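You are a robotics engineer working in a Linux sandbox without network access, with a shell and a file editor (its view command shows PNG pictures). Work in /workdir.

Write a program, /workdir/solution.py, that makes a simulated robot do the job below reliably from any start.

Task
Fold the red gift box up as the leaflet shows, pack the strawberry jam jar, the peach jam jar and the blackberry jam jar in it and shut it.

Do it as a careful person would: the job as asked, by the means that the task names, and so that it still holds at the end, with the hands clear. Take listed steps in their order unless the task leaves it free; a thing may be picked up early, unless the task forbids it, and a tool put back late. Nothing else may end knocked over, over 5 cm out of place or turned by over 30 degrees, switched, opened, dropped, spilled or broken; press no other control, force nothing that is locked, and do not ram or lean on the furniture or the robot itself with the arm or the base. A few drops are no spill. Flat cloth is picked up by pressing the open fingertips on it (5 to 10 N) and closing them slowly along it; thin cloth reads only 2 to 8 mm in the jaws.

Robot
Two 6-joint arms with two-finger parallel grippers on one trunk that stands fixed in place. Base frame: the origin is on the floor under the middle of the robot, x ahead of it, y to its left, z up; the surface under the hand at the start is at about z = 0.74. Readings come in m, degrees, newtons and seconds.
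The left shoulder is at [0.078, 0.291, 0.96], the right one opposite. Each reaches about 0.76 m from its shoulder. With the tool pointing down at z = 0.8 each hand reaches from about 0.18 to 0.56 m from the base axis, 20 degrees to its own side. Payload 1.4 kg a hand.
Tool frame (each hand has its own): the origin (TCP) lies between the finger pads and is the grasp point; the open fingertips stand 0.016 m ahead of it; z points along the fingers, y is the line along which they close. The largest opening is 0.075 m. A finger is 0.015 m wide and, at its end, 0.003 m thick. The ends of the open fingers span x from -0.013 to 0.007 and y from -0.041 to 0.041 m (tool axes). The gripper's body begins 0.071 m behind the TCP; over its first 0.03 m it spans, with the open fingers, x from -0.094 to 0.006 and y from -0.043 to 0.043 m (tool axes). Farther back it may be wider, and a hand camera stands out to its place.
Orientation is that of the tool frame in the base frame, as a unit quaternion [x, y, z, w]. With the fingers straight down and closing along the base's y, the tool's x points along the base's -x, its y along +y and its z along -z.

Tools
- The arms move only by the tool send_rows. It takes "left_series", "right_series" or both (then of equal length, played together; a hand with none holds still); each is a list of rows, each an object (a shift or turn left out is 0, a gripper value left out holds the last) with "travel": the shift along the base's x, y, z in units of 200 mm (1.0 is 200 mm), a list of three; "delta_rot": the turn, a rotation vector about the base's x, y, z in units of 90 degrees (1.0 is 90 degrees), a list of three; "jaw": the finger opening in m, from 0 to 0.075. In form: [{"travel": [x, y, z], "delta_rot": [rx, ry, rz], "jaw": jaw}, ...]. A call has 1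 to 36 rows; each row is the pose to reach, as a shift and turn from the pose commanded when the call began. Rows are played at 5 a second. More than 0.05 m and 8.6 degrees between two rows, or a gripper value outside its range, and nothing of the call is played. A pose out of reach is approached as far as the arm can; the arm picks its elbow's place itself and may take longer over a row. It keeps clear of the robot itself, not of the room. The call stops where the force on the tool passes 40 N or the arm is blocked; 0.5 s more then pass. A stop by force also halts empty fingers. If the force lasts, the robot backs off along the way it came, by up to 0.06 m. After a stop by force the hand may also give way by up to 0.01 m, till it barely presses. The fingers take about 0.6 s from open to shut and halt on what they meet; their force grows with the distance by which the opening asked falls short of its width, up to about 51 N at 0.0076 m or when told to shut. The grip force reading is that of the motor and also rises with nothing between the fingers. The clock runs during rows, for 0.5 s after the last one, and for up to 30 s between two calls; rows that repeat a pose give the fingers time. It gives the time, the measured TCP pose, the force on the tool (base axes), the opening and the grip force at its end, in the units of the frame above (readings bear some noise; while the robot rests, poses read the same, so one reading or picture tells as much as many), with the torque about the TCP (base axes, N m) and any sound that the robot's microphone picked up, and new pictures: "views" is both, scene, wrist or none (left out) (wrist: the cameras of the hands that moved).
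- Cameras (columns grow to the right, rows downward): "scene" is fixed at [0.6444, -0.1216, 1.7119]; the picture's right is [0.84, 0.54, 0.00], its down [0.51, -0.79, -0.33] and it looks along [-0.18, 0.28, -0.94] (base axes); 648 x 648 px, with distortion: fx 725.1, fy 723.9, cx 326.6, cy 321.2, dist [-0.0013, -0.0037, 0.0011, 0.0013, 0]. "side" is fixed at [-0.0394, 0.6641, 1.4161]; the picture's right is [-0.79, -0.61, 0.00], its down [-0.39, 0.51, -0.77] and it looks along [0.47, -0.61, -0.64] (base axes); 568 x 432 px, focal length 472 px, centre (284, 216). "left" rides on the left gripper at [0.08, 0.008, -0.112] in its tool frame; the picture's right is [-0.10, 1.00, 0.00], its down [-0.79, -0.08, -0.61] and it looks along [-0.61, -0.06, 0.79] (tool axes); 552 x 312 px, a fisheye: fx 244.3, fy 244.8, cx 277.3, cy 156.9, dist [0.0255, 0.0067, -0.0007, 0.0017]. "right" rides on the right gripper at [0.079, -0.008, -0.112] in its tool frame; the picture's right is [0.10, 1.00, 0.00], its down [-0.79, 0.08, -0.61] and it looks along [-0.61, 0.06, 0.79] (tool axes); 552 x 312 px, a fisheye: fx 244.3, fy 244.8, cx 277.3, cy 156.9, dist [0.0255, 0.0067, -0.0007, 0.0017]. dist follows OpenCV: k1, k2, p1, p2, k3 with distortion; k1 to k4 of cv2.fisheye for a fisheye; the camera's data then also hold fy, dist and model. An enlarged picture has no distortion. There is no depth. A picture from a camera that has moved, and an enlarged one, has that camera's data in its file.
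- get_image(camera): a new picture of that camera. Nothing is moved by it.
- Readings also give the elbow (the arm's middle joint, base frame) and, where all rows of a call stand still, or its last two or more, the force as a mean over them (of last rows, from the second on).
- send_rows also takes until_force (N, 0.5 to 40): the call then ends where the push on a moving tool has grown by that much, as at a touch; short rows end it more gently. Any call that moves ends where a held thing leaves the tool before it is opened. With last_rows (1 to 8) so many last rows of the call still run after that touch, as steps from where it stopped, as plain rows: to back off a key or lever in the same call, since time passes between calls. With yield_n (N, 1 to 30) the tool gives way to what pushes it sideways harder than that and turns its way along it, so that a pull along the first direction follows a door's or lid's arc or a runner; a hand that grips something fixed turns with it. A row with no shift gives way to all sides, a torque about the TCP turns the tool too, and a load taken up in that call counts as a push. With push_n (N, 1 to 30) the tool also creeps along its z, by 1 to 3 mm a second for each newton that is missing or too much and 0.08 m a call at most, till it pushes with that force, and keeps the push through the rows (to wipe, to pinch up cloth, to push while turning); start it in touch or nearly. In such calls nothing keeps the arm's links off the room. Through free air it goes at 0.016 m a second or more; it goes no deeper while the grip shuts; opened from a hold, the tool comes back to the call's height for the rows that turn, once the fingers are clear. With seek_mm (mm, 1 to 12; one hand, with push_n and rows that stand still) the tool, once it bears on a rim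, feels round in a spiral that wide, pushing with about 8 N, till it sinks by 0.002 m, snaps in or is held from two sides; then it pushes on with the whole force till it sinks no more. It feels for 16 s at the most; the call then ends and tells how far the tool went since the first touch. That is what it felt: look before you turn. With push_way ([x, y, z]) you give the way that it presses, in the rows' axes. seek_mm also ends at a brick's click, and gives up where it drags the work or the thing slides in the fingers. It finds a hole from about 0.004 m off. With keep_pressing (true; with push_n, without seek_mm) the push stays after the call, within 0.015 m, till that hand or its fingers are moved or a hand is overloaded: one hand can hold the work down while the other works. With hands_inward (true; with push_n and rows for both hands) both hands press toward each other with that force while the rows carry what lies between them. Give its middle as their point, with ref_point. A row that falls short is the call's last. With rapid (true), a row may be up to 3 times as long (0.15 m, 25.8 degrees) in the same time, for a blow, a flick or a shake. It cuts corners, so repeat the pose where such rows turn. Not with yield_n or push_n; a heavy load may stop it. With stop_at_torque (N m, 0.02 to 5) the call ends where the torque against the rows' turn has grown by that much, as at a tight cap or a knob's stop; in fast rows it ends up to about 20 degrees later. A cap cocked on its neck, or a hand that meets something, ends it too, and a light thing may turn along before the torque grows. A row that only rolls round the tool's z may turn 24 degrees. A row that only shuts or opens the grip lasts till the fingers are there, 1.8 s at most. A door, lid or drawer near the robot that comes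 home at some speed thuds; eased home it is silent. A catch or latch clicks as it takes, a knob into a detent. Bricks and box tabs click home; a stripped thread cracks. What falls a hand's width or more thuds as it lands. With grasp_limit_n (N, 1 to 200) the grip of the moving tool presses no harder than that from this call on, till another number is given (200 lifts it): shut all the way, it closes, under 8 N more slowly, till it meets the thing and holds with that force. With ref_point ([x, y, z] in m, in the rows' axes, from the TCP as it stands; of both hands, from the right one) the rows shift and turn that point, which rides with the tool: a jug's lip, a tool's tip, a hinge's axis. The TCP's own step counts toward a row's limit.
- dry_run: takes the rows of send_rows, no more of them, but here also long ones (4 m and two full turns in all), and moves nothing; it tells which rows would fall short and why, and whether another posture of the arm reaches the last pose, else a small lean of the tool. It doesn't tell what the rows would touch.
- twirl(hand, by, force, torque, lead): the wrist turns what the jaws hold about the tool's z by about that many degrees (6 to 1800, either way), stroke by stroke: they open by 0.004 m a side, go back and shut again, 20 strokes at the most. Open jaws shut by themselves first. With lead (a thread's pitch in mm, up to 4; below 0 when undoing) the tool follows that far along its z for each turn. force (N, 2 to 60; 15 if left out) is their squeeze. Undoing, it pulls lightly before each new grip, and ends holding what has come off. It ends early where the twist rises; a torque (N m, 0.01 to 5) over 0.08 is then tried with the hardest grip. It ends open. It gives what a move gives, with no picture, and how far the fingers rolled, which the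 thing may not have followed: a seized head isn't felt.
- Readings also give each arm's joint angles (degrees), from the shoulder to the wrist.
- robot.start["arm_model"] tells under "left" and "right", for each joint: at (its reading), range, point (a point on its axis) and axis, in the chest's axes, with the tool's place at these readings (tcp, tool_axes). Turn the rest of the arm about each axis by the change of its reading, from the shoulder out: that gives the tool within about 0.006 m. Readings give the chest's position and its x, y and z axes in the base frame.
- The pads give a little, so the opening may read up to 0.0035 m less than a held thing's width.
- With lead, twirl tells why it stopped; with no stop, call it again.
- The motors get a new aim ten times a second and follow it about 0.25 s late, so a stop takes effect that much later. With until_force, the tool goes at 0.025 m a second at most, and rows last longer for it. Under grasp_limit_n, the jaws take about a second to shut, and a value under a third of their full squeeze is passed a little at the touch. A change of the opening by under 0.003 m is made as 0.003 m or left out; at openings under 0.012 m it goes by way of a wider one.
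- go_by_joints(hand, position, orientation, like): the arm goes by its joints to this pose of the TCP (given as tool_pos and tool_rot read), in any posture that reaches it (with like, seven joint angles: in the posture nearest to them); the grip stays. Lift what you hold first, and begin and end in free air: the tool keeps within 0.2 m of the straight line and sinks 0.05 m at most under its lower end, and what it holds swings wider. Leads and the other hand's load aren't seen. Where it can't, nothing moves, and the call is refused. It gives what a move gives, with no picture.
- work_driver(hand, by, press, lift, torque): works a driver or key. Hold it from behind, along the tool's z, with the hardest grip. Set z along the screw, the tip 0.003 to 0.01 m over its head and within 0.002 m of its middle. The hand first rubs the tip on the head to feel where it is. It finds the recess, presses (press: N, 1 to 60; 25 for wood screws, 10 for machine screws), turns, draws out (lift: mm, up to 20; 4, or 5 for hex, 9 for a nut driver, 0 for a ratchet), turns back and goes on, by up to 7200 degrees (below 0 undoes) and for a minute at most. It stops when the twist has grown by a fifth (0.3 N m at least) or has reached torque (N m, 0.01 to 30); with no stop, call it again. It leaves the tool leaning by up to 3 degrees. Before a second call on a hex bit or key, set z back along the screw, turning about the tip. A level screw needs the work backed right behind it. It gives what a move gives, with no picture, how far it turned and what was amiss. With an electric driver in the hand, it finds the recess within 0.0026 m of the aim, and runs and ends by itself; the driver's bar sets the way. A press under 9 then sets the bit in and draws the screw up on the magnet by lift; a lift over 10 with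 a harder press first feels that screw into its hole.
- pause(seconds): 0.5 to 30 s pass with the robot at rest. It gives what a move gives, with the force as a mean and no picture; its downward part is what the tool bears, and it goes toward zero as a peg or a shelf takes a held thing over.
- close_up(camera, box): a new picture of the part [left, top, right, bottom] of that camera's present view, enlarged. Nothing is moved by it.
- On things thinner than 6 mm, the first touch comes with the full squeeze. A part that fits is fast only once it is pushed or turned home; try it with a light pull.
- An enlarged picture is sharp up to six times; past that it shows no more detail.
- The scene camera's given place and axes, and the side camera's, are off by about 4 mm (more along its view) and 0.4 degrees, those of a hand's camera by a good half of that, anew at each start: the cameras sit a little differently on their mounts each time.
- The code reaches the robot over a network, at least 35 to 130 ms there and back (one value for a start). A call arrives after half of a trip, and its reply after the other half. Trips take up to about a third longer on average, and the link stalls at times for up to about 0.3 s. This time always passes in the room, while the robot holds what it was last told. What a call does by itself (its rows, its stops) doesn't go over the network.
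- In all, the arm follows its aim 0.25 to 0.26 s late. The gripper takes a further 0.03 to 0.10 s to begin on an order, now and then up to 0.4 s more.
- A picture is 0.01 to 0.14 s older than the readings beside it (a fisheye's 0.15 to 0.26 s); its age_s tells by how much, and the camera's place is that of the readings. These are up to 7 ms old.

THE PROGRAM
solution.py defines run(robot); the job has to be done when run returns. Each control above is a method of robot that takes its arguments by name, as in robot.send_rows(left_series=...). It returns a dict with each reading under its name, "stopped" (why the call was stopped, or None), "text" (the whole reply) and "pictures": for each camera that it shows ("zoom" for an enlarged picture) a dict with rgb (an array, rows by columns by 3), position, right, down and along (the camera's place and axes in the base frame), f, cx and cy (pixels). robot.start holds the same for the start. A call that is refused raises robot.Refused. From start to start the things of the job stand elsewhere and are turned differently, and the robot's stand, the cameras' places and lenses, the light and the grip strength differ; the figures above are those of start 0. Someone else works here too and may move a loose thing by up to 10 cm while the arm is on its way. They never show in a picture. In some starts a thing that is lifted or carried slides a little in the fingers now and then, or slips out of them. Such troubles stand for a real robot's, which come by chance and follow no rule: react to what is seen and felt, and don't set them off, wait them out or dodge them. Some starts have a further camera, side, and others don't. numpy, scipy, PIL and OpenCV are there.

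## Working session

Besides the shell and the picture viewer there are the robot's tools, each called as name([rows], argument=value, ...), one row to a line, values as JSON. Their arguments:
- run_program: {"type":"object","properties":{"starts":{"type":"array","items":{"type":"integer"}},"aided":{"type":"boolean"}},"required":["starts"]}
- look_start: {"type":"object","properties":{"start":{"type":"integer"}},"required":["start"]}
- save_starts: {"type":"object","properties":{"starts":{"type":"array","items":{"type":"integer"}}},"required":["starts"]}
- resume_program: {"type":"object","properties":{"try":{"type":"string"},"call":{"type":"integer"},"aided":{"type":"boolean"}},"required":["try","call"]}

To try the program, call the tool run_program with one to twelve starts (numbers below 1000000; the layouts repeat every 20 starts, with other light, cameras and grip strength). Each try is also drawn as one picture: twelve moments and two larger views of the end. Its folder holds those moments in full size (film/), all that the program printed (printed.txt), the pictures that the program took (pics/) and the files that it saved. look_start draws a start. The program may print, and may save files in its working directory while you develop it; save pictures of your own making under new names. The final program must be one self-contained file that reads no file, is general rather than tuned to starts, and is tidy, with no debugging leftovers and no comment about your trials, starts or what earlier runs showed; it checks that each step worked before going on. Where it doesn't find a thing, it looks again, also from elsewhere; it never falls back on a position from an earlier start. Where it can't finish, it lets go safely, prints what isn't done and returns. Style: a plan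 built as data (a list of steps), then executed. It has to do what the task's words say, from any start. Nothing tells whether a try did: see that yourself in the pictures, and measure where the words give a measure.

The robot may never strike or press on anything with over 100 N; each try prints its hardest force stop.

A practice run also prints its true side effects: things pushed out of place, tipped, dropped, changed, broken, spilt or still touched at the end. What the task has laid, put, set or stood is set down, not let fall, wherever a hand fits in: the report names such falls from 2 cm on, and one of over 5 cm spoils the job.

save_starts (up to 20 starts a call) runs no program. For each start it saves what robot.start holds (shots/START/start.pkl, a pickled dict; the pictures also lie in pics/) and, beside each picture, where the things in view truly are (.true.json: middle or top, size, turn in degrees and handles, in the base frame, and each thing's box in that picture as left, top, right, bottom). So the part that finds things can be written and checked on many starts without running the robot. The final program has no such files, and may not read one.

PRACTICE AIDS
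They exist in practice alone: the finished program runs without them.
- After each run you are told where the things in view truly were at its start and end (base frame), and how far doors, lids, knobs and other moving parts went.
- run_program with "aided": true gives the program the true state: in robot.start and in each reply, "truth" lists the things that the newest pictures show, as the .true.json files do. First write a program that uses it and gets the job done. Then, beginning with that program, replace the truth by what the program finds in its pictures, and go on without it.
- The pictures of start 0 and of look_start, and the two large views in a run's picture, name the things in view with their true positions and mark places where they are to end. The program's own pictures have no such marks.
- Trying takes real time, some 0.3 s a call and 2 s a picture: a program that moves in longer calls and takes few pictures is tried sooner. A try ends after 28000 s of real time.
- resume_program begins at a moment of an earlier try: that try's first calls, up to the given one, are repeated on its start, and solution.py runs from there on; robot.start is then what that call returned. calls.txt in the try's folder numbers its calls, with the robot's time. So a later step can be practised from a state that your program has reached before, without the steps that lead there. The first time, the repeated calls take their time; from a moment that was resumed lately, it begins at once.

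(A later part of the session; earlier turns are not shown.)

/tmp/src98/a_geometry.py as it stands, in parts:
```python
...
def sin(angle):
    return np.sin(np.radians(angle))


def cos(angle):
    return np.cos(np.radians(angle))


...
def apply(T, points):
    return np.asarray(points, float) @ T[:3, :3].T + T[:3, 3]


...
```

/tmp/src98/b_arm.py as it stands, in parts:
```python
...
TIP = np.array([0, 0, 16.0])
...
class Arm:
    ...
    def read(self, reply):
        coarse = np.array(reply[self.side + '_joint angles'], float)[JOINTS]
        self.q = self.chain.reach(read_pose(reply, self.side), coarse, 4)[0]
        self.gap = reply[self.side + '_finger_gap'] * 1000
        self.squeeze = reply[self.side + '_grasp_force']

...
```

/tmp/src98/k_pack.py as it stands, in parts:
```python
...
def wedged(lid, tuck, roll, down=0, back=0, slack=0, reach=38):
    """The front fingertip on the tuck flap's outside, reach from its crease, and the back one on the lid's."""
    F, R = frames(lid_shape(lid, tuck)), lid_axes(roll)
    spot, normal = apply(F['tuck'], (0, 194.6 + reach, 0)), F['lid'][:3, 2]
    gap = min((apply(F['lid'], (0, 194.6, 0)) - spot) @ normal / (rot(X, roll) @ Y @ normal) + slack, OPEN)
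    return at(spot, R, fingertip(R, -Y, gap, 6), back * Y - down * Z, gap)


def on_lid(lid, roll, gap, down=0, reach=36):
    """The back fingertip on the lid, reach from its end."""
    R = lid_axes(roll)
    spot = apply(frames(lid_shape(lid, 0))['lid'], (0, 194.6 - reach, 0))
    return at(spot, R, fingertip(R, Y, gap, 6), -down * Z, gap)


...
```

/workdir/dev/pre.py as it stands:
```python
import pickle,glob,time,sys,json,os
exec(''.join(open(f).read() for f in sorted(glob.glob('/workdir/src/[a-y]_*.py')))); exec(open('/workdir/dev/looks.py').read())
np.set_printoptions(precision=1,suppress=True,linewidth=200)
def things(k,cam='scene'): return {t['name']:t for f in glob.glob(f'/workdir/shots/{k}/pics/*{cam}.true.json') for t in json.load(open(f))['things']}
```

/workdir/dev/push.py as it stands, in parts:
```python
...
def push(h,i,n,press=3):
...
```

```bash
cd /workdir; cat > dev/wedge2d.py <<'E'
exec(open('/workdir/dev/pre.py').read())
np.set_printoptions(precision=1,suppress=True,linewidth=170)
def flat(aim):
    p=apply(aim.T,TIP+[6,0,0]); y=aim.T[:3,1]*np.sign(aim.T[1,1]); return np.array([p[1],p[2],np.degrees(np.arctan2(y[2],y[1])),aim.jaw,aim.push[1],aim.push[2]])
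def sample_params(n,seed=0,mu=(0.7,1.3),kt=(0.0035,0.0055),mub=(0.35,0.6)):
    r=np.random.default_rng(seed); U=lambda a,b:r.uniform(a,b,n)
    return dict(mu=U(*mu),kt=U(*kt),kl=U(1,1.15),mub=U(*mub),ey=r.normal(0,2,n),ez=r.normal(0,1.5,n),fy=r.normal(0,.4,n),fz=r.normal(0,1,n),gap=U(0,1.5))
def simulate(strokes,P,feedback=lambda e:np.clip(-e-2,-3,8),steps=14):
    n=len(P['mu']); d=np.radians
    a=np.full(n,13.); t=np.full(n,96.); b=np.zeros(n); ra=np.zeros(n); rt=0.58*(t-16.5); amax=a.copy(); tmax=t.copy()
    cmd=np.tile(flat(strokes[0][0])[:,None],n); off=np.array([P['ey'],P['ez']*0]); h=cmd[:2]+off; slip=[None,None]; way=np.array([0*a,0*a-1]); out=[]; cross=np.full(n,np.nan); back=np.zeros(n); shift_=np.zeros(n); lost=np.zeros(n)
    for si,aims in enumerate(strokes):
        for aim in aims:
            goal=np.tile(flat(aim)[:,None],n); goal[0]+=back*(si==2); start=cmd.copy()
            rows=int(max(np.ceil(norm(goal[:2,0]-start[:2,0])/4),np.ceil(abs(goal[2,0]-start[2,0])/3),3)); N=rows*steps*4
            if norm(goal[:2,0]-start[:2,0])>1: way=np.clip((goal[:2]-start[:2])/3,-1,1)
            for k in range(1,N+(121 if aim is aims[-1] else 1)):
                cmd=start+(goal-start)*min(k/N,1); dev=h-cmd[:2]-off
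                rho=d(cmd[2])+dev[0]*0.004; e=np.array([np.cos(rho),np.sin(rho)]); g=cmd[3]+P['gap']
                ul=np.array([-np.sin(d(a)),np.cos(d(a))]); nl=np.array([ul[1],-ul[0]]); ut=np.array([-np.sin(d(a+t)),np.cos(d(a+t))]); nt=np.array([ut[1],-ut[0]])
                H=np.array([46.6+b,59.3+0*b]); K=H+90.2*ul; F=[]; pts=[h-e*g/2,h+e*g/2]
                for j,(p,u,nn) in enumerate(((pts[0],ut,nt),(pts[1],ul,nl))):
                    s=((p-K)*u).sum(0); pen=1.5-((p-K)*nn).sum(0); Nn=4*np.maximum(pen,0)*((s>0)&(s<52) if j==0 else 1)
                    if slip[j] is None: slip[j]=s.copy()
                    T=np.clip(4*(s-slip[j]),-P['mu']*Nn,P['mu']*Nn); slip[j]=s-T/4; F.append(-Nn*nn+T*u)
                    if j==0: r1=s
                    else: d2=-s; lost+=(Nn==0)*(si==1)
                cr=lambda r,f:r[0]*f[1]-r[1]*f[0]
                amax=np.maximum(amax,a); tmax=np.maximum(tmax,t); ra=np.maximum(0,.58*(amax-16.5)); rt=.58*(tmax-16.5)
                Qt=cr(pts[0]-K,F[0])-1000*P['kt']*(t-rt); Qa=cr(pts[0]-H,F[0])+cr(pts[1]-H,F[1])-1000*P['kt']*P['kl']*(a-ra)
                Ft=F[0]+F[1]
                dphi=np.degrees(Qt/38**2)*.05; da=np.degrees((Qa-Qt)/90**2)*.05
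                a=a+da; t=t+dphi-da
                lim=P['mub']*np.maximum(3.5-Ft[1],0); b=b+.05*(Ft[0]-np.clip(Ft[0],-lim,lim))
                c=np.interp(cmd[2],[-12,3,27],[.4,2.4,4.5]); czz=np.interp(cmd[2],[3,27],[3.2,5.2]); cyy=np.interp(cmd[2],[3,27],[7.8,6.8]); det=cyy*czz-c*c
                fr=np.array([[1.3],[3.]]); Q=-Ft+cmd[4:]+np.array([P['fy'],P['fz']])+fr*way-np.array([czz*dev[0]-c*dev[1],cyy*dev[1]-c*dev[0]])/det
                h=h+.05*(Q-np.clip(Q,-fr,fr))+(goal[:2]-start[:2])/N*(k<=N)*.7
                tip=K+50.6*ut; cross=np.where(np.isnan(cross)&(tip[1]<59.5),tip[0]-b+43.6,cross)
        out.append(np.array([a,t,dev[0],dev[1],b,r1,d2]))
        if si==1: back=feedback(dev[0])
    return out,cross,lost
def show(name,strokes,P,full=False,**k):
    out,cross,lost=simulate(strokes,P,**k); bad=~(cross>0)
    print(name,'fail %.0f%%'%(100*bad.mean()),'clear',np.nanpercentile(cross,[5,25,50]),'| 1:',*('%s %s'%(w,np.percentile(v,[5,50,95]).round().astype(int)) for w,v in zip(('lid','tuck','ey','ez','b','r1'),out[1])),'| 2:',*('%s %s'%(w,np.percentile(v,[5,50,95]).round().astype(int)) for w,v in zip(('lid','tuck'),out[2])))
    if full:
        for o in out: print(np.percentile(o,[5,50,95],axis=1))
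    return out,cross
OLD=[[wedged(13,96,-12,5)],[wedged(16,110,-10,6.5),wedged(24,121,-4,7),wedged(32,129,3,7,.5)],[wedged(44,129,15,5.5,1),wedged(55,129,27,5,1.2),wedged(62,122,26,5,1.2,reach=36),on_lid(70,20,40,5,reach=40)]]
if __name__=='__main__':
    for mu in ((.5,.7),(.7,.9),(.9,1.2)):
        for kt in ((.003,.004),(.004,.005),(.005,.0065),(.0065,.008)): show(f'{mu} {kt}',OLD,sample_params(100,mu=mu,kt=kt))
E
time python3 dev/wedge2d.py
```

```text
(0.5, 0.7) (0.003, 0.004) fail 44% clear [-21.7  -9.1   3.1] | 1: lid [33 39 52] tuck [ 82 103 120] ey [-24 -14  -4] ez [-4  2  6] b [-1  0  0] r1 [22 30 37] | 2: lid [69 82 93] tuck [ 47  77 105]
(0.5, 0.7) (0.004, 0.005) fail 87% clear [-28.3 -23.8 -19.1] | 1: lid [36 48 57] tuck [ 72  85 104] ey [-29 -22 -12] ez [-6  1  7] b [0 0 1] r1 [20 24 32] | 2: lid [75 87 94] tuck [46 48 85]
(0.5, 0.7) (0.005, 0.0065) fail 99% clear [-33.  -29.5 -26.7] | 1: lid [44 52 60] tuck [63 74 89] ey [-32 -26 -20] ez [-8  0  5] b [0 0 2] r1 [18 23 26] | 2: lid [83 88 93] tuck [46 46 53]
(0.5, 0.7) (0.0065, 0.008) fail 100% clear [-34.6 -31.8 -30.3] | 1: lid [48 54 61] tuck [59 67 76] ey [-34 -29 -24] ez [-8 -1  3] b [0 0 3] r1 [18 22 24] | 2: lid [83 88 93] tuck [46 46 48]
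(0.7, 0.9) (0.003, 0.004) fail 68% clear [-23.6 -16.3  -7.3] | 1: lid [34 42 52] tuck [ 79  96 113] ey [-25 -18  -7] ez [-4  3  7] b [0 0 0] r1 [22 28 35] | 2: lid [72 85 93] tuck [ 46  56 104]
(0.7, 0.9) (0.004, 0.005) fail 96% clear [-29.  -25.  -20.4] | 1: lid [39 48 56] tuck [71 83 98] ey [-29 -24 -15] ez [-5  2  7] b [0 0 1] r1 [20 25 30] | 2: lid [80 88 93] tuck [46 47 67]
(0.7, 0.9) (0.005, 0.0065) fail 100% clear [-34.4 -30.9 -27.5] | 1: lid [43 51 59] tuck [62 72 84] ey [-32 -27 -20] ez [-7  1  6] b [0 0 2] r1 [19 23 27] | 2: lid [82 88 93] tuck [46 46 51]
(0.7, 0.9) (0.0065, 0.008) fail 100% clear [-35.5 -32.5 -30.6] | 1: lid [46 52 60] tuck [57 67 76] ey [-34 -29 -24] ez [-7  1  6] b [0 0 3] r1 [19 23 26] | 2: lid [83 87 92] tuck [46 46 48]
(0.9, 1.2) (0.003, 0.004) fail 78% clear [-29.2 -23.  -12.3] | 1: lid [35 43 53] tuck [ 71  91 111] ey [-28 -19 -10] ez [-4  4  8] b [0 0 0] r1 [22 28 34] | 2: lid [72 87 94] tuck [ 45  49 101]
(0.9, 1.2) (0.004, 0.005) fail 98% clear [-33.  -28.1 -24.4] | 1: lid [39 47 57] tuck [66 78 97] ey [-30 -25 -16] ez [-5  3  8] b [0 0 1] r1 [20 25 30] | 2: lid [81 88 94] tuck [45 46 59]
(0.9, 1.2) (0.005, 0.0065) fail 100% clear [-35.8 -30.5 -27.3] | 1: lid [42 49 59] tuck [59 73 85] ey [-34 -27 -20] ez [-6  3  8] b [0 0 2] r1 [20 25 28] | 2: lid [82 88 93] tuck [46 46 50]
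(0.9, 1.2) (0.0065, 0.008) fail 100% clear [-35.9 -30.8 -28.4] | 1: lid [43 49 59] tuck [58 70 79] ey [-34 -28 -22] ez [-5  3  8] b [0 0 3] r1 [20 25 28] | 2: lid [81 86 92] tuck [46 46 50]
real	0m3.838s
user	0m3.948s
sys	0m0.052s
```

```bash
cd /workdir; cat src/k_pack.py
```

```text
# ---------------------------------------------------------------- the jars

Taken = namedtuple('Taken', 'name tilt grasp')
SLOTS = {'strawberry': 46, 'peach': 0, 'blackberry': -46}
JAR_WEIGHT = np.array([0, 0, 1.0, 0, 0, 0])
JAR_GRIP = np.array([-6, 0, 8.0])       # the point of the tool that goes 5 mm under the middle of a jar's lid


def on_jar(top, toward, tilt, jaw, roll=0):
    return at(top - 5 * Z, rot(toward, roll) @ lean(toward, tilt, -toward), JAR_GRIP, jaw=jaw)


def into_box(x, y, tilt, jaw=None):
    """The way down to a place in the box.  The hand leans to the front, so as to pass under the tuck flap."""
    return [on_jar(np.array([x, side, CARD + JAR_HEIGHT + up]), -X, tilt, jaw, -7)
            for side, up in ((-40, 80), (-10, 70), (-8, 38), (y - 3, 18), (y, 0))]


def is_packed(job, name):
    """Whether a jar stands about in its slot, clear of where the wings and the tuck flap will go."""
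    if name not in job.packed:
        return False
    x, y, _ = job.packed[name]
    return abs(x - SLOTS[name]) < 14 and abs(x) < 55.5 and -16 < y < 20


def is_taken(job, name):
    return is_packed(job, name) or bool(job.jar) and job.jar.name == name and job.arms['right'].gap > 30


def way_to_jar(job, name, top):
    """The tilt, and the aims down to a jar, that leave the right hand most room both there and in the box."""
    def way(azimuth, tilt, roll):
        return [raised(on_jar(top, heading(azimuth), tilt, 58, roll), up) for up in (55, 8, 0)]

    def worth(azimuth, tilt, roll):
        aims = [raised(aim, 9) for aim in way(azimuth, tilt, roll)[:2]]
        from_box = box.query(np.vstack([apply(aim.T, hand_points(58)) for aim in aims]))[0].min() - 5
        room = min(job.ease('right', aims), from_box, setting[tilt], 14)
        return room - 0.1 * abs(tilt - 20) - 0.02 * abs(azimuth - 50) - 0.5 * abs(roll)
    slot, (x, y, _), box = SLOTS[name], apply(inv(job.B), top), cKDTree(surface(job.angles, job.B))
    setting = {tilt: job.ease('right', [placed(job.B, aim) for aim in into_box(slot, 0, tilt)[::4]])
               for tilt in range(15, 36 if slot == 0 else 31, 5)}
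    if abs(x) < 82 and abs(y) < 45:
        tilt = 30 if x < -20 else 20
        return tilt, [placed(job.B, aim) for aim in into_box(x, np.clip(y, -6, 4), tilt, 54)]
    choice = max(product(range(-60, 151, 15), setting, (0, 10)), key=lambda choice: worth(*choice))
    return choice[1], way(*choice)


def take_jar(job, name):
    """Go to where a jar was seen, look again from there, take it by its lid and lift it."""
    hand = 'right'
    arm, job.jar = job.arms[hand], None
    arm.cargo = arm.cargo[:0]
    job.let_go(hand)
    for _ in range(4):
        if name not in job.packed and name not in job.room.jars:
            job.look_for_jar(name)
        top = job.forget_jar(name)
        tilt, way = way_to_jar(job, name, top)
        job.note_jar(name, top)
        job.travel(hand, way[0])
        job.forget_jar(name)
        seen = find_lid(job.view(hand), name, top, 120)
        if seen is not None:
            job.note_jar(name, seen)
            if norm(seen - top) < 9:
                break
    else:
        raise Trouble(f'the {name} jam jar does not stay put')
    way = [placed(shift(0.7 * (seen - top)), aim) for aim in way]
    job.rig.move(hand, way[1:], speed=12)
    job.rig.settle(hand)
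    job.forget_jar(name)
    job.pinch(hand, 30, 36, 45)
    job.jar = Taken(name, tilt, way[-1]._replace(jaw=None))
    arm.cargo = apply(inv(arm.now), [seen + JAR_WIDTH / 2 * heading(angle) - depth * Z
                                     for angle in range(0, 360, 30) for depth in (0, JAR_HEIGHT)])
    job.rig.move(hand, [Aim(aim.T, JAR_WEIGHT) for aim in way[-2::-1]], speed=15, rest=0)


def drop_off(job, way):
    """Let go of a jar that stands, and go back the way that led down."""
    arm, job.jar = job.arms['right'], None
    arm.cargo = arm.cargo[:0]
    job.rig.grip('right', 47.5)
    job.rig.move('right', [raised(Aim(arm.now), 16), *way[-3::-1]], speed=14)


def set_jar(job, name):
    """Stand the jar that is in the fingers in its slot, and see that it is there."""
    hand, tilt = 'right', job.jar.tilt
    x = max(min([SLOTS[name], *(top[0] - 45 for top in job.packed.values() if top[0] > SLOTS[name])]), -49)
    way = into_box(x, 0, tilt)
    job.park('left')
    job.approach(hand, way[0])
    aside = [Aim(aim.T, JAR_WEIGHT) for aim in into_box(x - 4 * bool(job.packed), 0, tilt)]
    job.move(hand, aside[:3], speed=12)
    expect(job.arms[hand].gap > 30, f'the {name} jam jar slipped out of the fingers')
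    job.move(hand, [aside[3], placed(shift(0, 0, 6), aside[4]), raised(way[4], 1)], speed=6)
    drop_off(job, [placed(job.B, aim) for aim in way])
    job.look()
    view = job.view(hand)
    for other in {name, *job.packed}:
        top = find_lid(view, other, apply(job.B, (0, 0, CARD + JAR_HEIGHT)), 75)
        if top is not None:
            job.note_jar(other, top)
    expect(name in job.packed, f'the {name} jam jar is not seen in the box')


def put_back(job):
    """Stand a jar that is still in the fingers where it was taken from."""
    if job.jar and job.arms['right'].gap > 30:
        way = [raised(job.jar.grasp, up) for up in (60, 8, -3)]
        job.travel('right', way[0])
        job.rig.move('right', way[1:], speed=8)
        drop_off(job, way)


# ---------------------------------------------------------------- the lid

EDGES = {-1: Pinch('tuck', -72, 30, lean(X, 58, -X)), 1: Pinch('tuck', 74, 24, lean(-X, 90, X))}


def lid_shape(lid, tuck):
    return {'back': 90, 'lid': lid, 'tuck': tuck}


def hold_tuck(job, e):
    """Pinch the tuck flap from one side, and hold the lid steady and the box down by it."""
    hand = HAND_AT[e]
    if job.holding(hand) != 'tuck':
        EDGES[e].take(job, hand)
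        job.move(hand, [EDGES[e].aim(job.angles, 6)], grasp_limit_n=200)


def on_wing(e, angles, wing, gap, push=0, reach=33):
    """The front fingertip on a wing's outside, reach from its crease; the other finger is behind the lid."""
    T = frames({**angles, 'wing' + END[e]: wing})['wing' + END[e]]
    R = rot(X, slope_of('lid', angles) - 90) @ lean(-e * X, 60, e * X)
    point = fingertip(R, -Y, gap + np.interp(wing, [40, 140], [7, 0]), -6)
    return at(apply(T, (e * (79.4 + reach), 156.4, 0)), R, point, push * T[:3, 2], gap)


def before_wing(e, angles):
    start = angles.get('wing' + END[e], 0)
    return on_wing(e, angles, start - 20, 46) if start > 20 else placed(shift(0, 15, 0), on_wing(e, angles, 0, 46))


def fold_wing(job, e):
    """Sweep a wing right over, so that it springs back square, while the other hand holds the lid."""
    hand, name = HAND_AT[e], 'wing' + END[e]
    hold_tuck(job, -e)
    job.approach(hand, backed(before_wing(e, job.angles), 45))
    job.move(hand, [before_wing(e, job.angles)], rest=0)
    start, job.angles[name] = job.angles.get(name, 0), 93
    job.move(hand, [on_wing(e, job.angles, wing, np.interp(wing, [90, 120, 160], [46, 36, 17]),
                            np.interp(wing, [0, 60, 100, 130], [0, 2, 2, 0]))
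                    for wing in range(0, 161, 20) if wing > start - 20], speed=7)
    way_out = [on_wing(e, job.angles, wing, gap) for wing, gap in ((160, 20), (130, 38), (100, 48), (70, 48))]
    job.holds[hand] = Hold('wing', [*way_out, backed(way_out[-1], 50)])
    job.move(hand, [on_wing(e, job.angles, 172, 7)._replace(jaw=0)], speed=9, rest=3, grasp_limit_n=12)
    job.let_go(hand)


def lid_axes(roll):
    return rot(X, roll) @ lean(X, 35, -X)


def wedged(lid, tuck, roll, down=0, back=0, slack=0, reach=38):
    """The front fingertip on the tuck flap's outside, reach from its crease, and the back one on the lid's."""
    F, R = frames(lid_shape(lid, tuck)), lid_axes(roll)
    spot, normal = apply(F['tuck'], (0, 194.6 + reach, 0)), F['lid'][:3, 2]
    gap = min((apply(F['lid'], (0, 194.6, 0)) - spot) @ normal / (rot(X, roll) @ Y @ normal) + slack, OPEN)
    return at(spot, R, fingertip(R, -Y, gap, 6), back * Y - down * Z, gap)


def on_lid(lid, roll, gap, down=0, reach=36):
    """The back fingertip on the lid, reach from its end."""
    R = lid_axes(roll)
    spot = apply(frames(lid_shape(lid, 0))['lid'], (0, 194.6 - reach, 0))
    return at(spot, R, fingertip(R, Y, gap, 6), -down * Z, gap)


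def bend_tuck(job):
    """Turn the tuck flap square by its edge; keep hold of it."""
    hand, edge, end = 'right', EDGES[1], np.array([10, 98])
    expect(job.angles['lid'] < 40, 'the lid hangs too far forward to be taken')
    hold_tuck(job, 1)
    start = np.array([job.angles['lid'], job.angles['tuck']])
    job.angles.update(lid_shape(*end))
    free = edge.aim(job.angles, off=-5, jaw=14)
    job.holds[hand] = Hold('tuck', [free, backed(free, 45)], {'tuck': 50})
    job.move(hand, [edge.aim(lid_shape(*shape), 5) for shape in np.linspace(start, end, 12)], spin=4)
    expect(job.arms[hand].gap > 1.2, 'the tuck flap slipped out of the fingers')


def shut_lid(job):
    """Take lid and tuck flap as a wedge, swing them down until the flap is behind the front wall, and press home."""
    def over(**how):
        return wedged(job.angles['lid'], job.angles['tuck'], -12, **how)

    def stroke(*aims, back=0):
        """Gives how far to the front of its aim the card's spring leaves the hand."""
        job.move(hand, [placed(shift(0, back, 0), aim) for aim in aims], speed=4, spin=3)
        miss = apply(job.tool(hand), TIP) - apply(aims[-1].T, TIP)
        expect(norm(miss) < 18, 'something is in the way of the lid')
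        return -miss[1]
    hand = 'left'
    bend_tuck(job)
    job.approach(hand, raised(backed(over(slack=22), 20), 25))
    job.holds[hand] = Hold('nothing')
    job.move(hand, [raised(over(slack=22), 8)], speed=10)
    job.rig.settle(hand)
    job.move(hand, [over(slack=22, down=2), over(down=5)], speed=5)
    job.let_go('right')
    job.angles.update(lid_shape(25, 70))
    pushed_off = stroke(wedged(16, 110, -10, 6.5), wedged(24, 121, -4, 7), wedged(32, 129, 3, 7, 0.5))
    stroke(wedged(44, 129, 15, 5.5, 1), wedged(55, 129, 27, 5, 1.2), wedged(62, 122, 26, 5, 1.2, reach=36),
           on_lid(70, 20, 40, 5, reach=40), back=np.clip(pushed_off - 2, -3, 8))
    stroke(on_lid(75, 8, 53, 6), on_lid(79, 0, 56, 7))
    stroke(on_lid(89, -8, 56, 10), on_lid(89, -18, 56, 8))
    job.move(hand, [on_lid(89, -18, 28, 8)], speed=4, rest=0)
    press_home(job)


def press_home(job):
    """Press on the lid's front edge, lift the hand, and see from the box's end whether the lid stays shut."""
    hand = 'left'
    job.holds[hand] = Hold('nothing')
    job.move(hand, [on_lid(90, 0, 28, 8), on_lid(90, 3, 28, 14)], speed=4, rest=4)
    expect(job.arms[hand].gap < 32, 'the lid is caught between the fingers')
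    job.holds[hand] = Hold('nothing', [on_lid(90, 0, 28), raised(on_lid(90, 0, 28), 90)], lid_shape(90, 89))
    job.seen.update(lid=55, tuck=50)
    stand_by(job, -1)
    job.look()


def press_lid(job):
    """Press a lid whose flap is in but that stands ajar."""
    job.approach('left', raised(on_lid(job.angles['lid'], -10, 28), 50))
    job.move('left', [on_lid(job.angles['lid'], -10, 28), on_lid(89, -5, 28, 9)], speed=6, rest=0)
    press_home(job)


def is_tucked(job):
    return job.angles['lid'] > 60 and job.angles['lid'] + job.angles['tuck'] > 158


def is_shut(job):
    return job.angles['lid'] > 84


def finish(job):
    """Take the hands away, and see that the box stands shut."""
    for hand in HANDS:
        job.let_go(hand)
    for hand in HANDS:
        job.park(hand)
    job.look()
```

```bash
cd /workdir; cat src/g_job.py; cat dev/wedge2d.py
```

```text
# ---------------------------------------------------------------- the job

# A hold is left by its way_out, or else by backing off; leaves gives the folds after that.
Hold = namedtuple('Hold', 'what way_out leaves', defaults=(None, {}))
Station = namedtuple('Station', 'place angles uses')    # where the box is wanted, its shape, the hands' poses there


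def expect(fact, otherwise):
    if not fact:
        raise Trouble(otherwise)


def parking(hand):
    s = 1 if hand == 'left' else -1
    return Aim(pose(lean(X, 0, (-0.6, -0.8 * s)), (230, 540 * s, 980)))


def lookout(hand):
    s = 1 if hand == 'left' else -1
    return Aim(pose(lean(X, 0, (-0.8, 0.6 * s)), (330, 300 * s, 1010)))


class Job:
    """What the robot knows, and the moves that the steps share.  Aims are given in the box frame."""

    def __init__(self, robot):
        self.robot, self.rig, self.room = robot, Rig(robot), Room()
        self.arms = self.rig.arms
        self.scene, self.scene_fix = robot.start['pictures']['scene'], np.eye(4)
        self.gains = {camera: colour_gains(robot.start['pictures'][camera]) for camera in ('scene', *HANDS)}
        self.B, self.angles = None, dict(FLAT)
        self.seen = {}              # the folds as they last showed in a picture
        self.locked = set()         # the folds that cannot move any more
        self.home = None            # the place of the station last gone to, and where the box was put for it
        self.shunned = []           # places at which an arm turned out to have too little room
        self.holds = {}             # how each hand is holding the box
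        self.jar = None             # the jar in the right hand, and the aim at which it was taken
        self.packed = {}            # the middles of the lids of the jars in the box, in the box frame
        self.working = None         # the hand that last went to work
        self.done = set()           # the steps that have run to their end
        self.so_far_so_good = None  # tells whether what the present step builds on still holds

    # ---- looking

    def arms_in(self, view, hands=HANDS):
        """The pixels that the arms may cover."""
        mask = np.zeros(view.evidence.shape, 'u1')
        for arm in map(self.arms.get, hands):
            for points, radius in zip(arm.body(arm.q, arm.gap), (25, 65)):
                for pixel, sight in zip(view.project(points), points - view.T[:3, 3]):
                    if sight @ view.T[:3, 2] > 0:
                        centre = tuple(int(c) for c in np.clip(pixel, -999, 1999))
                        cv2.circle(mask, centre, int(radius * view.picture['f'] / norm(sight)), 1, -1)
        return mask > 0

    def view(self, camera, box=None):
        """A new picture, or an enlarged part of one."""
        if box:
            return self.view_of(camera, self.robot.close_up(camera=camera, box=box)['pictures']['zoom'])
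        return self.view_of(camera, self.robot.get_image(camera=camera)['pictures'][camera])

    def view_of(self, camera, picture):
        """The picture with its colours balanced; what may be an arm is not taken for the table."""
        arm = self.arms.get(camera)
        picture = {**picture, 'rgb': np.clip(picture['rgb'] * self.gains[camera], 0, 255).round().astype('u1')}
        view = View(picture, arm.camera(arm.q, arm.row.way, arm.row.push) if arm else self.scene_fix @ camera_pose(picture))
        if arm:
            points = hand_points(round(arm.gap))
            y, z = points[:, 1:].T
            for part in (points[(z > -60) & (y < 0)], points[(z > -60) & (y > 0)], points[abs(z + 75) < 15], arm.cargo):
                view.hide(apply(arm.now, part))
        view.doubt(self.arms_in(view, set(HANDS) - {camera}))
        return view

    def close_up(self, points):
        """An enlarged scene picture of these points."""
        whole = View(self.scene, self.scene_fix @ camera_pose(self.scene))
        pixels = whole.project(points)
        half = min(np.ptp(pixels, axis=0).max() / 2 + 14, whole.size.min() / 2 - 1)
        middle = np.clip((pixels.min(0) + pixels.max(0)) / 2, half, whole.size - 1 - half)
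        return self.view('scene', [int(edge) for edge in (*(middle - half), *(middle + half))])

    def views_all_round(self):
        """Pictures of the table: from above, then from each free hand, and from above with that hand out of the way."""
        yield self.view('scene')
        for hand in HANDS:
            if hand not in self.holds:
                self.travel(hand, lookout(hand))
                yield self.view(hand)
                self.travel(hand, parking(hand))
                yield self.view('scene')

    def fit_at(self, place, *more_views):
        views = [self.close_up(surface(self.angles, on_table(*place))), *more_views]
        if self.working and not self.arms[self.working].row.push.any():
            views.append(self.view(self.working))
        clamped = {hold.what for hand, hold in self.holds.items() if self.arms[hand].row.push.any()} & {'front'}
        doubts = {name: 2 if name in self.locked | clamped else 10 for name in self.angles}
        former = {name: self.seen.get(name, 0) for name, angle in self.angles.items()
                  if abs(angle - self.seen.get(name, 0)) > 12 and doubts[name] > 2}
        fit = Fit(views, place, self.angles, doubts, former)
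        if apart(fit.B, on_table(*place))[0] > 12:
            fit = Fit(views, place_of(fit.B), self.angles, doubts, former)
        return fit

    def look(self):
        """See where the box is and how far its panels are folded; search for it if it is not where it was."""
        last = None if self.B is None else place_of(self.B)
        fit, views = last is not None and self.fit_at(last), self.views_all_round()
        while not fit or fit.share < 0.58:
            view = next(views, None)
            expect(view, 'the box is not in sight')
            fit = self.fit_at(search_box(view, self.angles, last), *[view] * view.is_on_hand)
        self.B, self.angles = fit.B, fit.angles
        self.seen.update({name: angle for name, angle in fit.angles.items() if fit.doubts[name] < 7})

    def note_jar(self, name, top):
        """Remember where a jar's lid is: a jar in the box goes where the box goes."""
        inside = apply(inv(self.B), top)
        if self.locked and (abs(inside[:2]) < [82, 45]).all():
            self.packed[name] = inside
        else:
            self.room.jars[name] = top

    def forget_jar(self, name):
        """Gives where the jar was thought to be, or None."""
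        return apply(self.B, self.packed.pop(name)) if name in self.packed else self.room.jars.pop(name, None)

    def look_for_jar(self, name):
        """Search the table for a jar."""
        self.forget_jar(name)
        for view in self.views_all_round():
            top = find_lid(view, name, np.array([420, 0, TABLE + 4 + JAR_HEIGHT]), 550)
            if top is not None:
                closer = find_lid(self.close_up(top + [[70, 70, 0], [-70, -70, 0], [70, -70, 0], [-70, 70, 0]]), name, top, 45)
                if closer is not None or view.is_on_hand:
                    return self.note_jar(name, top if closer is None else closer)
        raise Trouble(f'the {name} jam jar is not in sight')

    # ---- moving

    def tool(self, hand):
        return inv(self.B) @ self.arms[hand].now

    def move(self, hand, aims, **options):
        return self.rig.move(hand, [placed(self.B, aim) for aim in aims], **options)

    def travel(self, hand, aim):
        """Go through free air to an aim in the base frame."""
        arm = self.arms[hand]
        q = arm.posture(aim.T)
        if q is None:
            raise Cramped(f'out of the {hand} arm\'s reach')
        if OTHER[hand] not in self.holds and Space(self, hand).from_other_arm(q, arm.gap) < 15:
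            self.park(OTHER[hand])
        route = Space(self, hand).route(arm.row.q, arm.solve(aim.T, q), arm.gap)
        limit = {} if aim.jaw is None else {'grasp_limit_n': 200 if aim.jaw else 10}
        self.rig.swing({hand: route}, aim.jaw, **limit)

    def approach(self, hand, aim):
        """Go to an aim near the box and look; follow the box if it is no longer where it was."""
        self.let_go(hand)
        self.working = hand
        for _ in range(4):
            wanted = placed(self.B, aim)
            self.travel(hand, wanted)
            self.look()
            expect(self.so_far_so_good(), 'the box is not as it was left')
            if apart(wanted.T, self.B @ aim.T)[0] < 12:
                if apart(wanted.T, self.arms[hand].aim)[0] > 12:
                    self.travel(hand, wanted)
                return
        raise Trouble('the box does not stay put')

    def park(self, hand):
        self.let_go(hand)
        if apart(self.arms[hand].aim, parking(hand).T)[0] > 60:
            self.travel(hand, parking(hand))
        if self.working == hand:
            self.working = None

    def pinch(self, hand, force, low=1.2, high=4.2):
        """Shut the fingers, and check that they hold something of about this thickness."""
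        gap = self.rig.grip(hand, 0, force, rows=5)
        if gap > low and abs(self.arms[hand].squeeze - min(force, 51)) > 12:
            self.rig.grip(hand, gap + 6)
            gap = self.rig.grip(hand, 0, force, rows=5)
        expect(low < gap < high, f'the {hand} fingers shut to {gap:.1f} mm')

    def holding(self, hand):
        return self.holds[hand].what if hand in self.holds else None

    def release(self, hand, by=25):
        """Stop pressing, then open the fingers a little."""
        arm = self.arms[hand]
        if arm.row.push.any():
            with suppress(Trouble):
                self.rig.move(hand, [Aim(arm.now)], rest=0)
        if arm.gap > 1:
            wanted = min(arm.gap + by, OPEN)
            expect(self.rig.grip(hand, wanted) > wanted - 5, f'the {hand} fingers do not open')

    def let_go(self, hand):
        """End a hold and draw back."""
        hold = self.holds.pop(hand, None)
        if not hold:
            return
        self.angles.update(hold.leaves)
        if hold.way_out:
            self.move(hand, hold.way_out, speed=10, rest=0, grasp_limit_n=200)
        else:
            self.release(hand)
            self.rig.move(hand, [backed(Aim(self.arms[hand].aim), 55)], speed=14, rest=0)

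    def recover(self):
        """Let go of the box, with the working hand first, and see what state it is in."""
        for hand in sorted(HANDS, key=lambda hand: hand != self.working):
            arm = self.arms[hand]
            with suppress(Trouble):
                if self.jar and hand == 'right':
                    self.rig.move(hand, [Aim(shift(0, 0, max(0, TABLE + 105 - arm.now[2, 3])) @ arm.now)])
                elif hand in self.holds or Space(self, hand).clearance(arm.q, arm.gap) < 10:
                    self.holds.setdefault(hand, Hold('nothing'))
                    self.let_go(hand)
        with suppress(Trouble):
            self.look()

    # ---- where the box is put

    def ease(self, hand, aims):
        """The least room (mm, or degrees of a joint) that an arm has at these aims, box and other arm aside."""
        arm, least = self.arms[hand], np.inf
        for aim in aims:
            q, gap = arm.posture(aim.T), aim.jaw or 0
            if q is None:
                return -99
            points, wrist = apply(aim.T, hand_points(round(gap))[::2]), arm.chain.links(q)[1][3:]
            asked = q + arm.give(q, aim.push)
            least = min(least, arm.chain.margin(q), arm.chain.margin(asked) + 4, arm.chain.from_trunk(asked, gap) + 5,
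                        self.room.clearance(points).min() - 3, self.room.clearance(wrist).min() - LINK_RADIUS + 5)
        return least

    def room_for_box(self, B, angles):
        """How far the box at B is from other things, and from tipping off the table."""
        return min(self.room.clearance(surface(angles, B)[::5]).min(), B[0, 3] - self.room.edge - 35)

    def room_for_work(self, station, B, enough=-np.inf):
        """The least room that box and arms have for a station's work at B; gives up once it is less than enough."""
        least = min(8, self.room_for_box(B, station.angles) * 2 - 16)
        for hand, aim in station.uses:
            if least > enough:
                least = min(least, self.ease(hand, [placed(B, aim)]))
        return least

    def choose_place(self, station):
        """The place nearest to a station's own at which there is room for its work."""
        offsets = np.array(list(product(range(-60, 61, 10), range(-60, 76, 15), (-10, -5, 0, 5, 10))))
        costs = norm(offsets * [0.06, 0.04, 0.25], axis=1)
        for place in self.shunned:
            costs += 8 * (norm((station.place + offsets - place) * [1, 1, 2.6], axis=1) < 25)
        best, best_worth = None, -np.inf
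        for k in np.argsort(costs):
            place = station.place + offsets[k]
            worth = self.room_for_work(station, on_table(*place), best_worth + costs[k]) - costs[k]
            if worth > best_worth:
                best, best_worth = place, worth
            if 8 - costs[k] < best_worth:
                break
        return best

    def carry(self, hand, goal):
        """Slide the box to a place, by the hold that a hand has on it."""
        arm, start = self.arms[hand], place_of(self.B)
        aim = Aim(self.tool(hand) if arm.row.push.any() else inv(self.B) @ arm.aim)

        def way(lead, turn_lead):
            t = np.linspace(0, 1, 13)[:, None]
            return [on_table(*place) for place in start + (goal - start) * (1 - (1 - t) ** [1, lead, turn_lead])]

        def room(places):
            return min(15, *(min(self.room_for_box(B, self.angles), self.ease(hand, [placed(B, aim)]) + 6)
                             for B in places[1:-1]))
        places = max((way(*leads) for leads in ((1, 1), (2, 1), (4, 0.8), (1, 2), (0.7, 3))), key=room)
        try:
            self.rig.move(hand, [placed(shift(0, 0, 2.5) @ B, aim) for B in places] + [placed(places[-1], aim)], speed=15)
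        finally:
            self.B = on_table(*place_of(arm.now @ inv(aim.T)))


exec(open('/workdir/dev/pre.py').read())
np.set_printoptions(precision=1,suppress=True,linewidth=170)
def flat(aim):
    p=apply(aim.T,TIP+[6,0,0]); y=aim.T[:3,1]*np.sign(aim.T[1,1]); return np.array([p[1],p[2],np.degrees(np.arctan2(y[2],y[1])),aim.jaw,aim.push[1],aim.push[2]])
def sample_params(n,seed=0,mu=(0.7,1.3),kt=(0.0035,0.0055),mub=(0.35,0.6)):
    r=np.random.default_rng(seed); U=lambda a,b:r.uniform(a,b,n)
    return dict(mu=U(*mu),kt=U(*kt),kl=U(1,1.15),mub=U(*mub),ey=r.normal(0,2,n),ez=r.normal(0,1.5,n),fy=r.normal(0,.4,n),fz=r.normal(0,1,n),gap=U(0,1.5))
def simulate(strokes,P,feedback=lambda e:np.clip(-e-2,-3,8),steps=14):
    n=len(P['mu']); d=np.radians
    a=np.full(n,13.); t=np.full(n,96.); b=np.zeros(n); ra=np.zeros(n); rt=0.58*(t-16.5); amax=a.copy(); tmax=t.copy()
    cmd=np.tile(flat(strokes[0][0])[:,None],n); off=np.array([P['ey'],P['ez']*0]); h=cmd[:2]+off; slip=[None,None]; way=np.array([0*a,0*a-1]); out=[]; cross=np.full(n,np.nan); back=np.zeros(n); shift_=np.zeros(n); lost=np.zeros(n)
    for si,aims in enumerate(strokes):
        for aim in aims:
            goal=np.tile(flat(aim)[:,None],n); goal[0]+=back*(si==2); start=cmd.copy()
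            rows=int(max(np.ceil(norm(goal[:2,0]-start[:2,0])/4),np.ceil(abs(goal[2,0]-start[2,0])/3),3)); N=rows*steps*4
            if norm(goal[:2,0]-start[:2,0])>1: way=np.clip((goal[:2]-start[:2])/3,-1,1)
            for k in range(1,N+(121 if aim is aims[-1] else 1)):
                cmd=start+(goal-start)*min(k/N,1); dev=h-cmd[:2]-off
                rho=d(cmd[2])+dev[0]*0.004; e=np.array([np.cos(rho),np.sin(rho)]); g=cmd[3]+P['gap']
                ul=np.array([-np.sin(d(a)),np.cos(d(a))]); nl=np.array([ul[1],-ul[0]]); ut=np.array([-np.sin(d(a+t)),np.cos(d(a+t))]); nt=np.array([ut[1],-ut[0]])
                H=np.array([46.6+b,59.3+0*b]); K=H+90.2*ul; F=[]; pts=[h-e*g/2,h+e*g/2]
                for j,(p,u,nn) in enumerate(((pts[0],ut,nt),(pts[1],ul,nl))):
                    s=((p-K)*u).sum(0); pen=1.5-((p-K)*nn).sum(0); Nn=4*np.maximum(pen,0)*((s>0)&(s<52) if j==0 else 1)
                    if slip[j] is None: slip[j]=s.copy()
                    T=np.clip(4*(s-slip[j]),-P['mu']*Nn,P['mu']*Nn); slip[j]=s-T/4; F.append(-Nn*nn+T*u)
                    if j==0: r1=s
                    else: d2=-s; lost+=(Nn==0)*(si==1)
                cr=lambda r,f:r[0]*f[1]-r[1]*f[0]
                amax=np.maximum(amax,a); tmax=np.maximum(tmax,t); ra=np.maximum(0,.58*(amax-16.5)); rt=.58*(tmax-16.5)
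                Qt=cr(pts[0]-K,F[0])-1000*P['kt']*(t-rt); Qa=cr(pts[0]-H,F[0])+cr(pts[1]-H,F[1])-1000*P['kt']*P['kl']*(a-ra)
                Ft=F[0]+F[1]
                dphi=np.degrees(Qt/38**2)*.05; da=np.degrees((Qa-Qt)/90**2)*.05
                a=a+da; t=t+dphi-da
                lim=P['mub']*np.maximum(3.5-Ft[1],0); b=b+.05*(Ft[0]-np.clip(Ft[0],-lim,lim))
                c=np.interp(cmd[2],[-12,3,27],[.4,2.4,4.5]); czz=np.interp(cmd[2],[3,27],[3.2,5.2]); cyy=np.interp(cmd[2],[3,27],[7.8,6.8]); det=cyy*czz-c*c
                fr=np.array([[1.3],[3.]]); Q=-Ft+cmd[4:]+np.array([P['fy'],P['fz']])+fr*way-np.array([czz*dev[0]-c*dev[1],cyy*dev[1]-c*dev[0]])/det
                h=h+.05*(Q-np.clip(Q,-fr,fr))+(goal[:2]-start[:2])/N*(k<=N)*.7
                tip=K+50.6*ut; cross=np.where(np.isnan(cross)&(tip[1]<59.5),tip[0]-b+43.6,cross)
        out.append(np.array([a,t,dev[0],dev[1],b,r1,d2]))
        if si==1: back=feedback(dev[0])
    return out,cross,lost
def show(name,strokes,P,full=False,**k):
    out,cross,lost=simulate(strokes,P,**k); bad=~(cross>0)
    print(name,'fail %.0f%%'%(100*bad.mean()),'clear',np.nanpercentile(cross,[5,25,50]),'| 1:',*('%s %s'%(w,np.percentile(v,[5,50,95]).round().astype(int)) for w,v in zip(('lid','tuck','ey','ez','b','r1'),out[1])),'| 2:',*('%s %s'%(w,np.percentile(v,[5,50,95]).round().astype(int)) for w,v in zip(('lid','tuck'),out[2])))
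    if full:
        for o in out: print(np.percentile(o,[5,50,95],axis=1))
    return out,cross
OLD=[[wedged(13,96,-12,5)],[wedged(16,110,-10,6.5),wedged(24,121,-4,7),wedged(32,129,3,7,.5)],[wedged(44,129,15,5.5,1),wedged(55,129,27,5,1.2),wedged(62,122,26,5,1.2,reach=36),on_lid(70,20,40,5,reach=40)]]
if __name__=='__main__':
    for mu in ((.5,.7),(.7,.9),(.9,1.2)):
        for kt in ((.003,.004),(.004,.005),(.005,.0065),(.0065,.008)): show(f'{mu} {kt}',OLD,sample_params(100,mu=mu,kt=kt))
```

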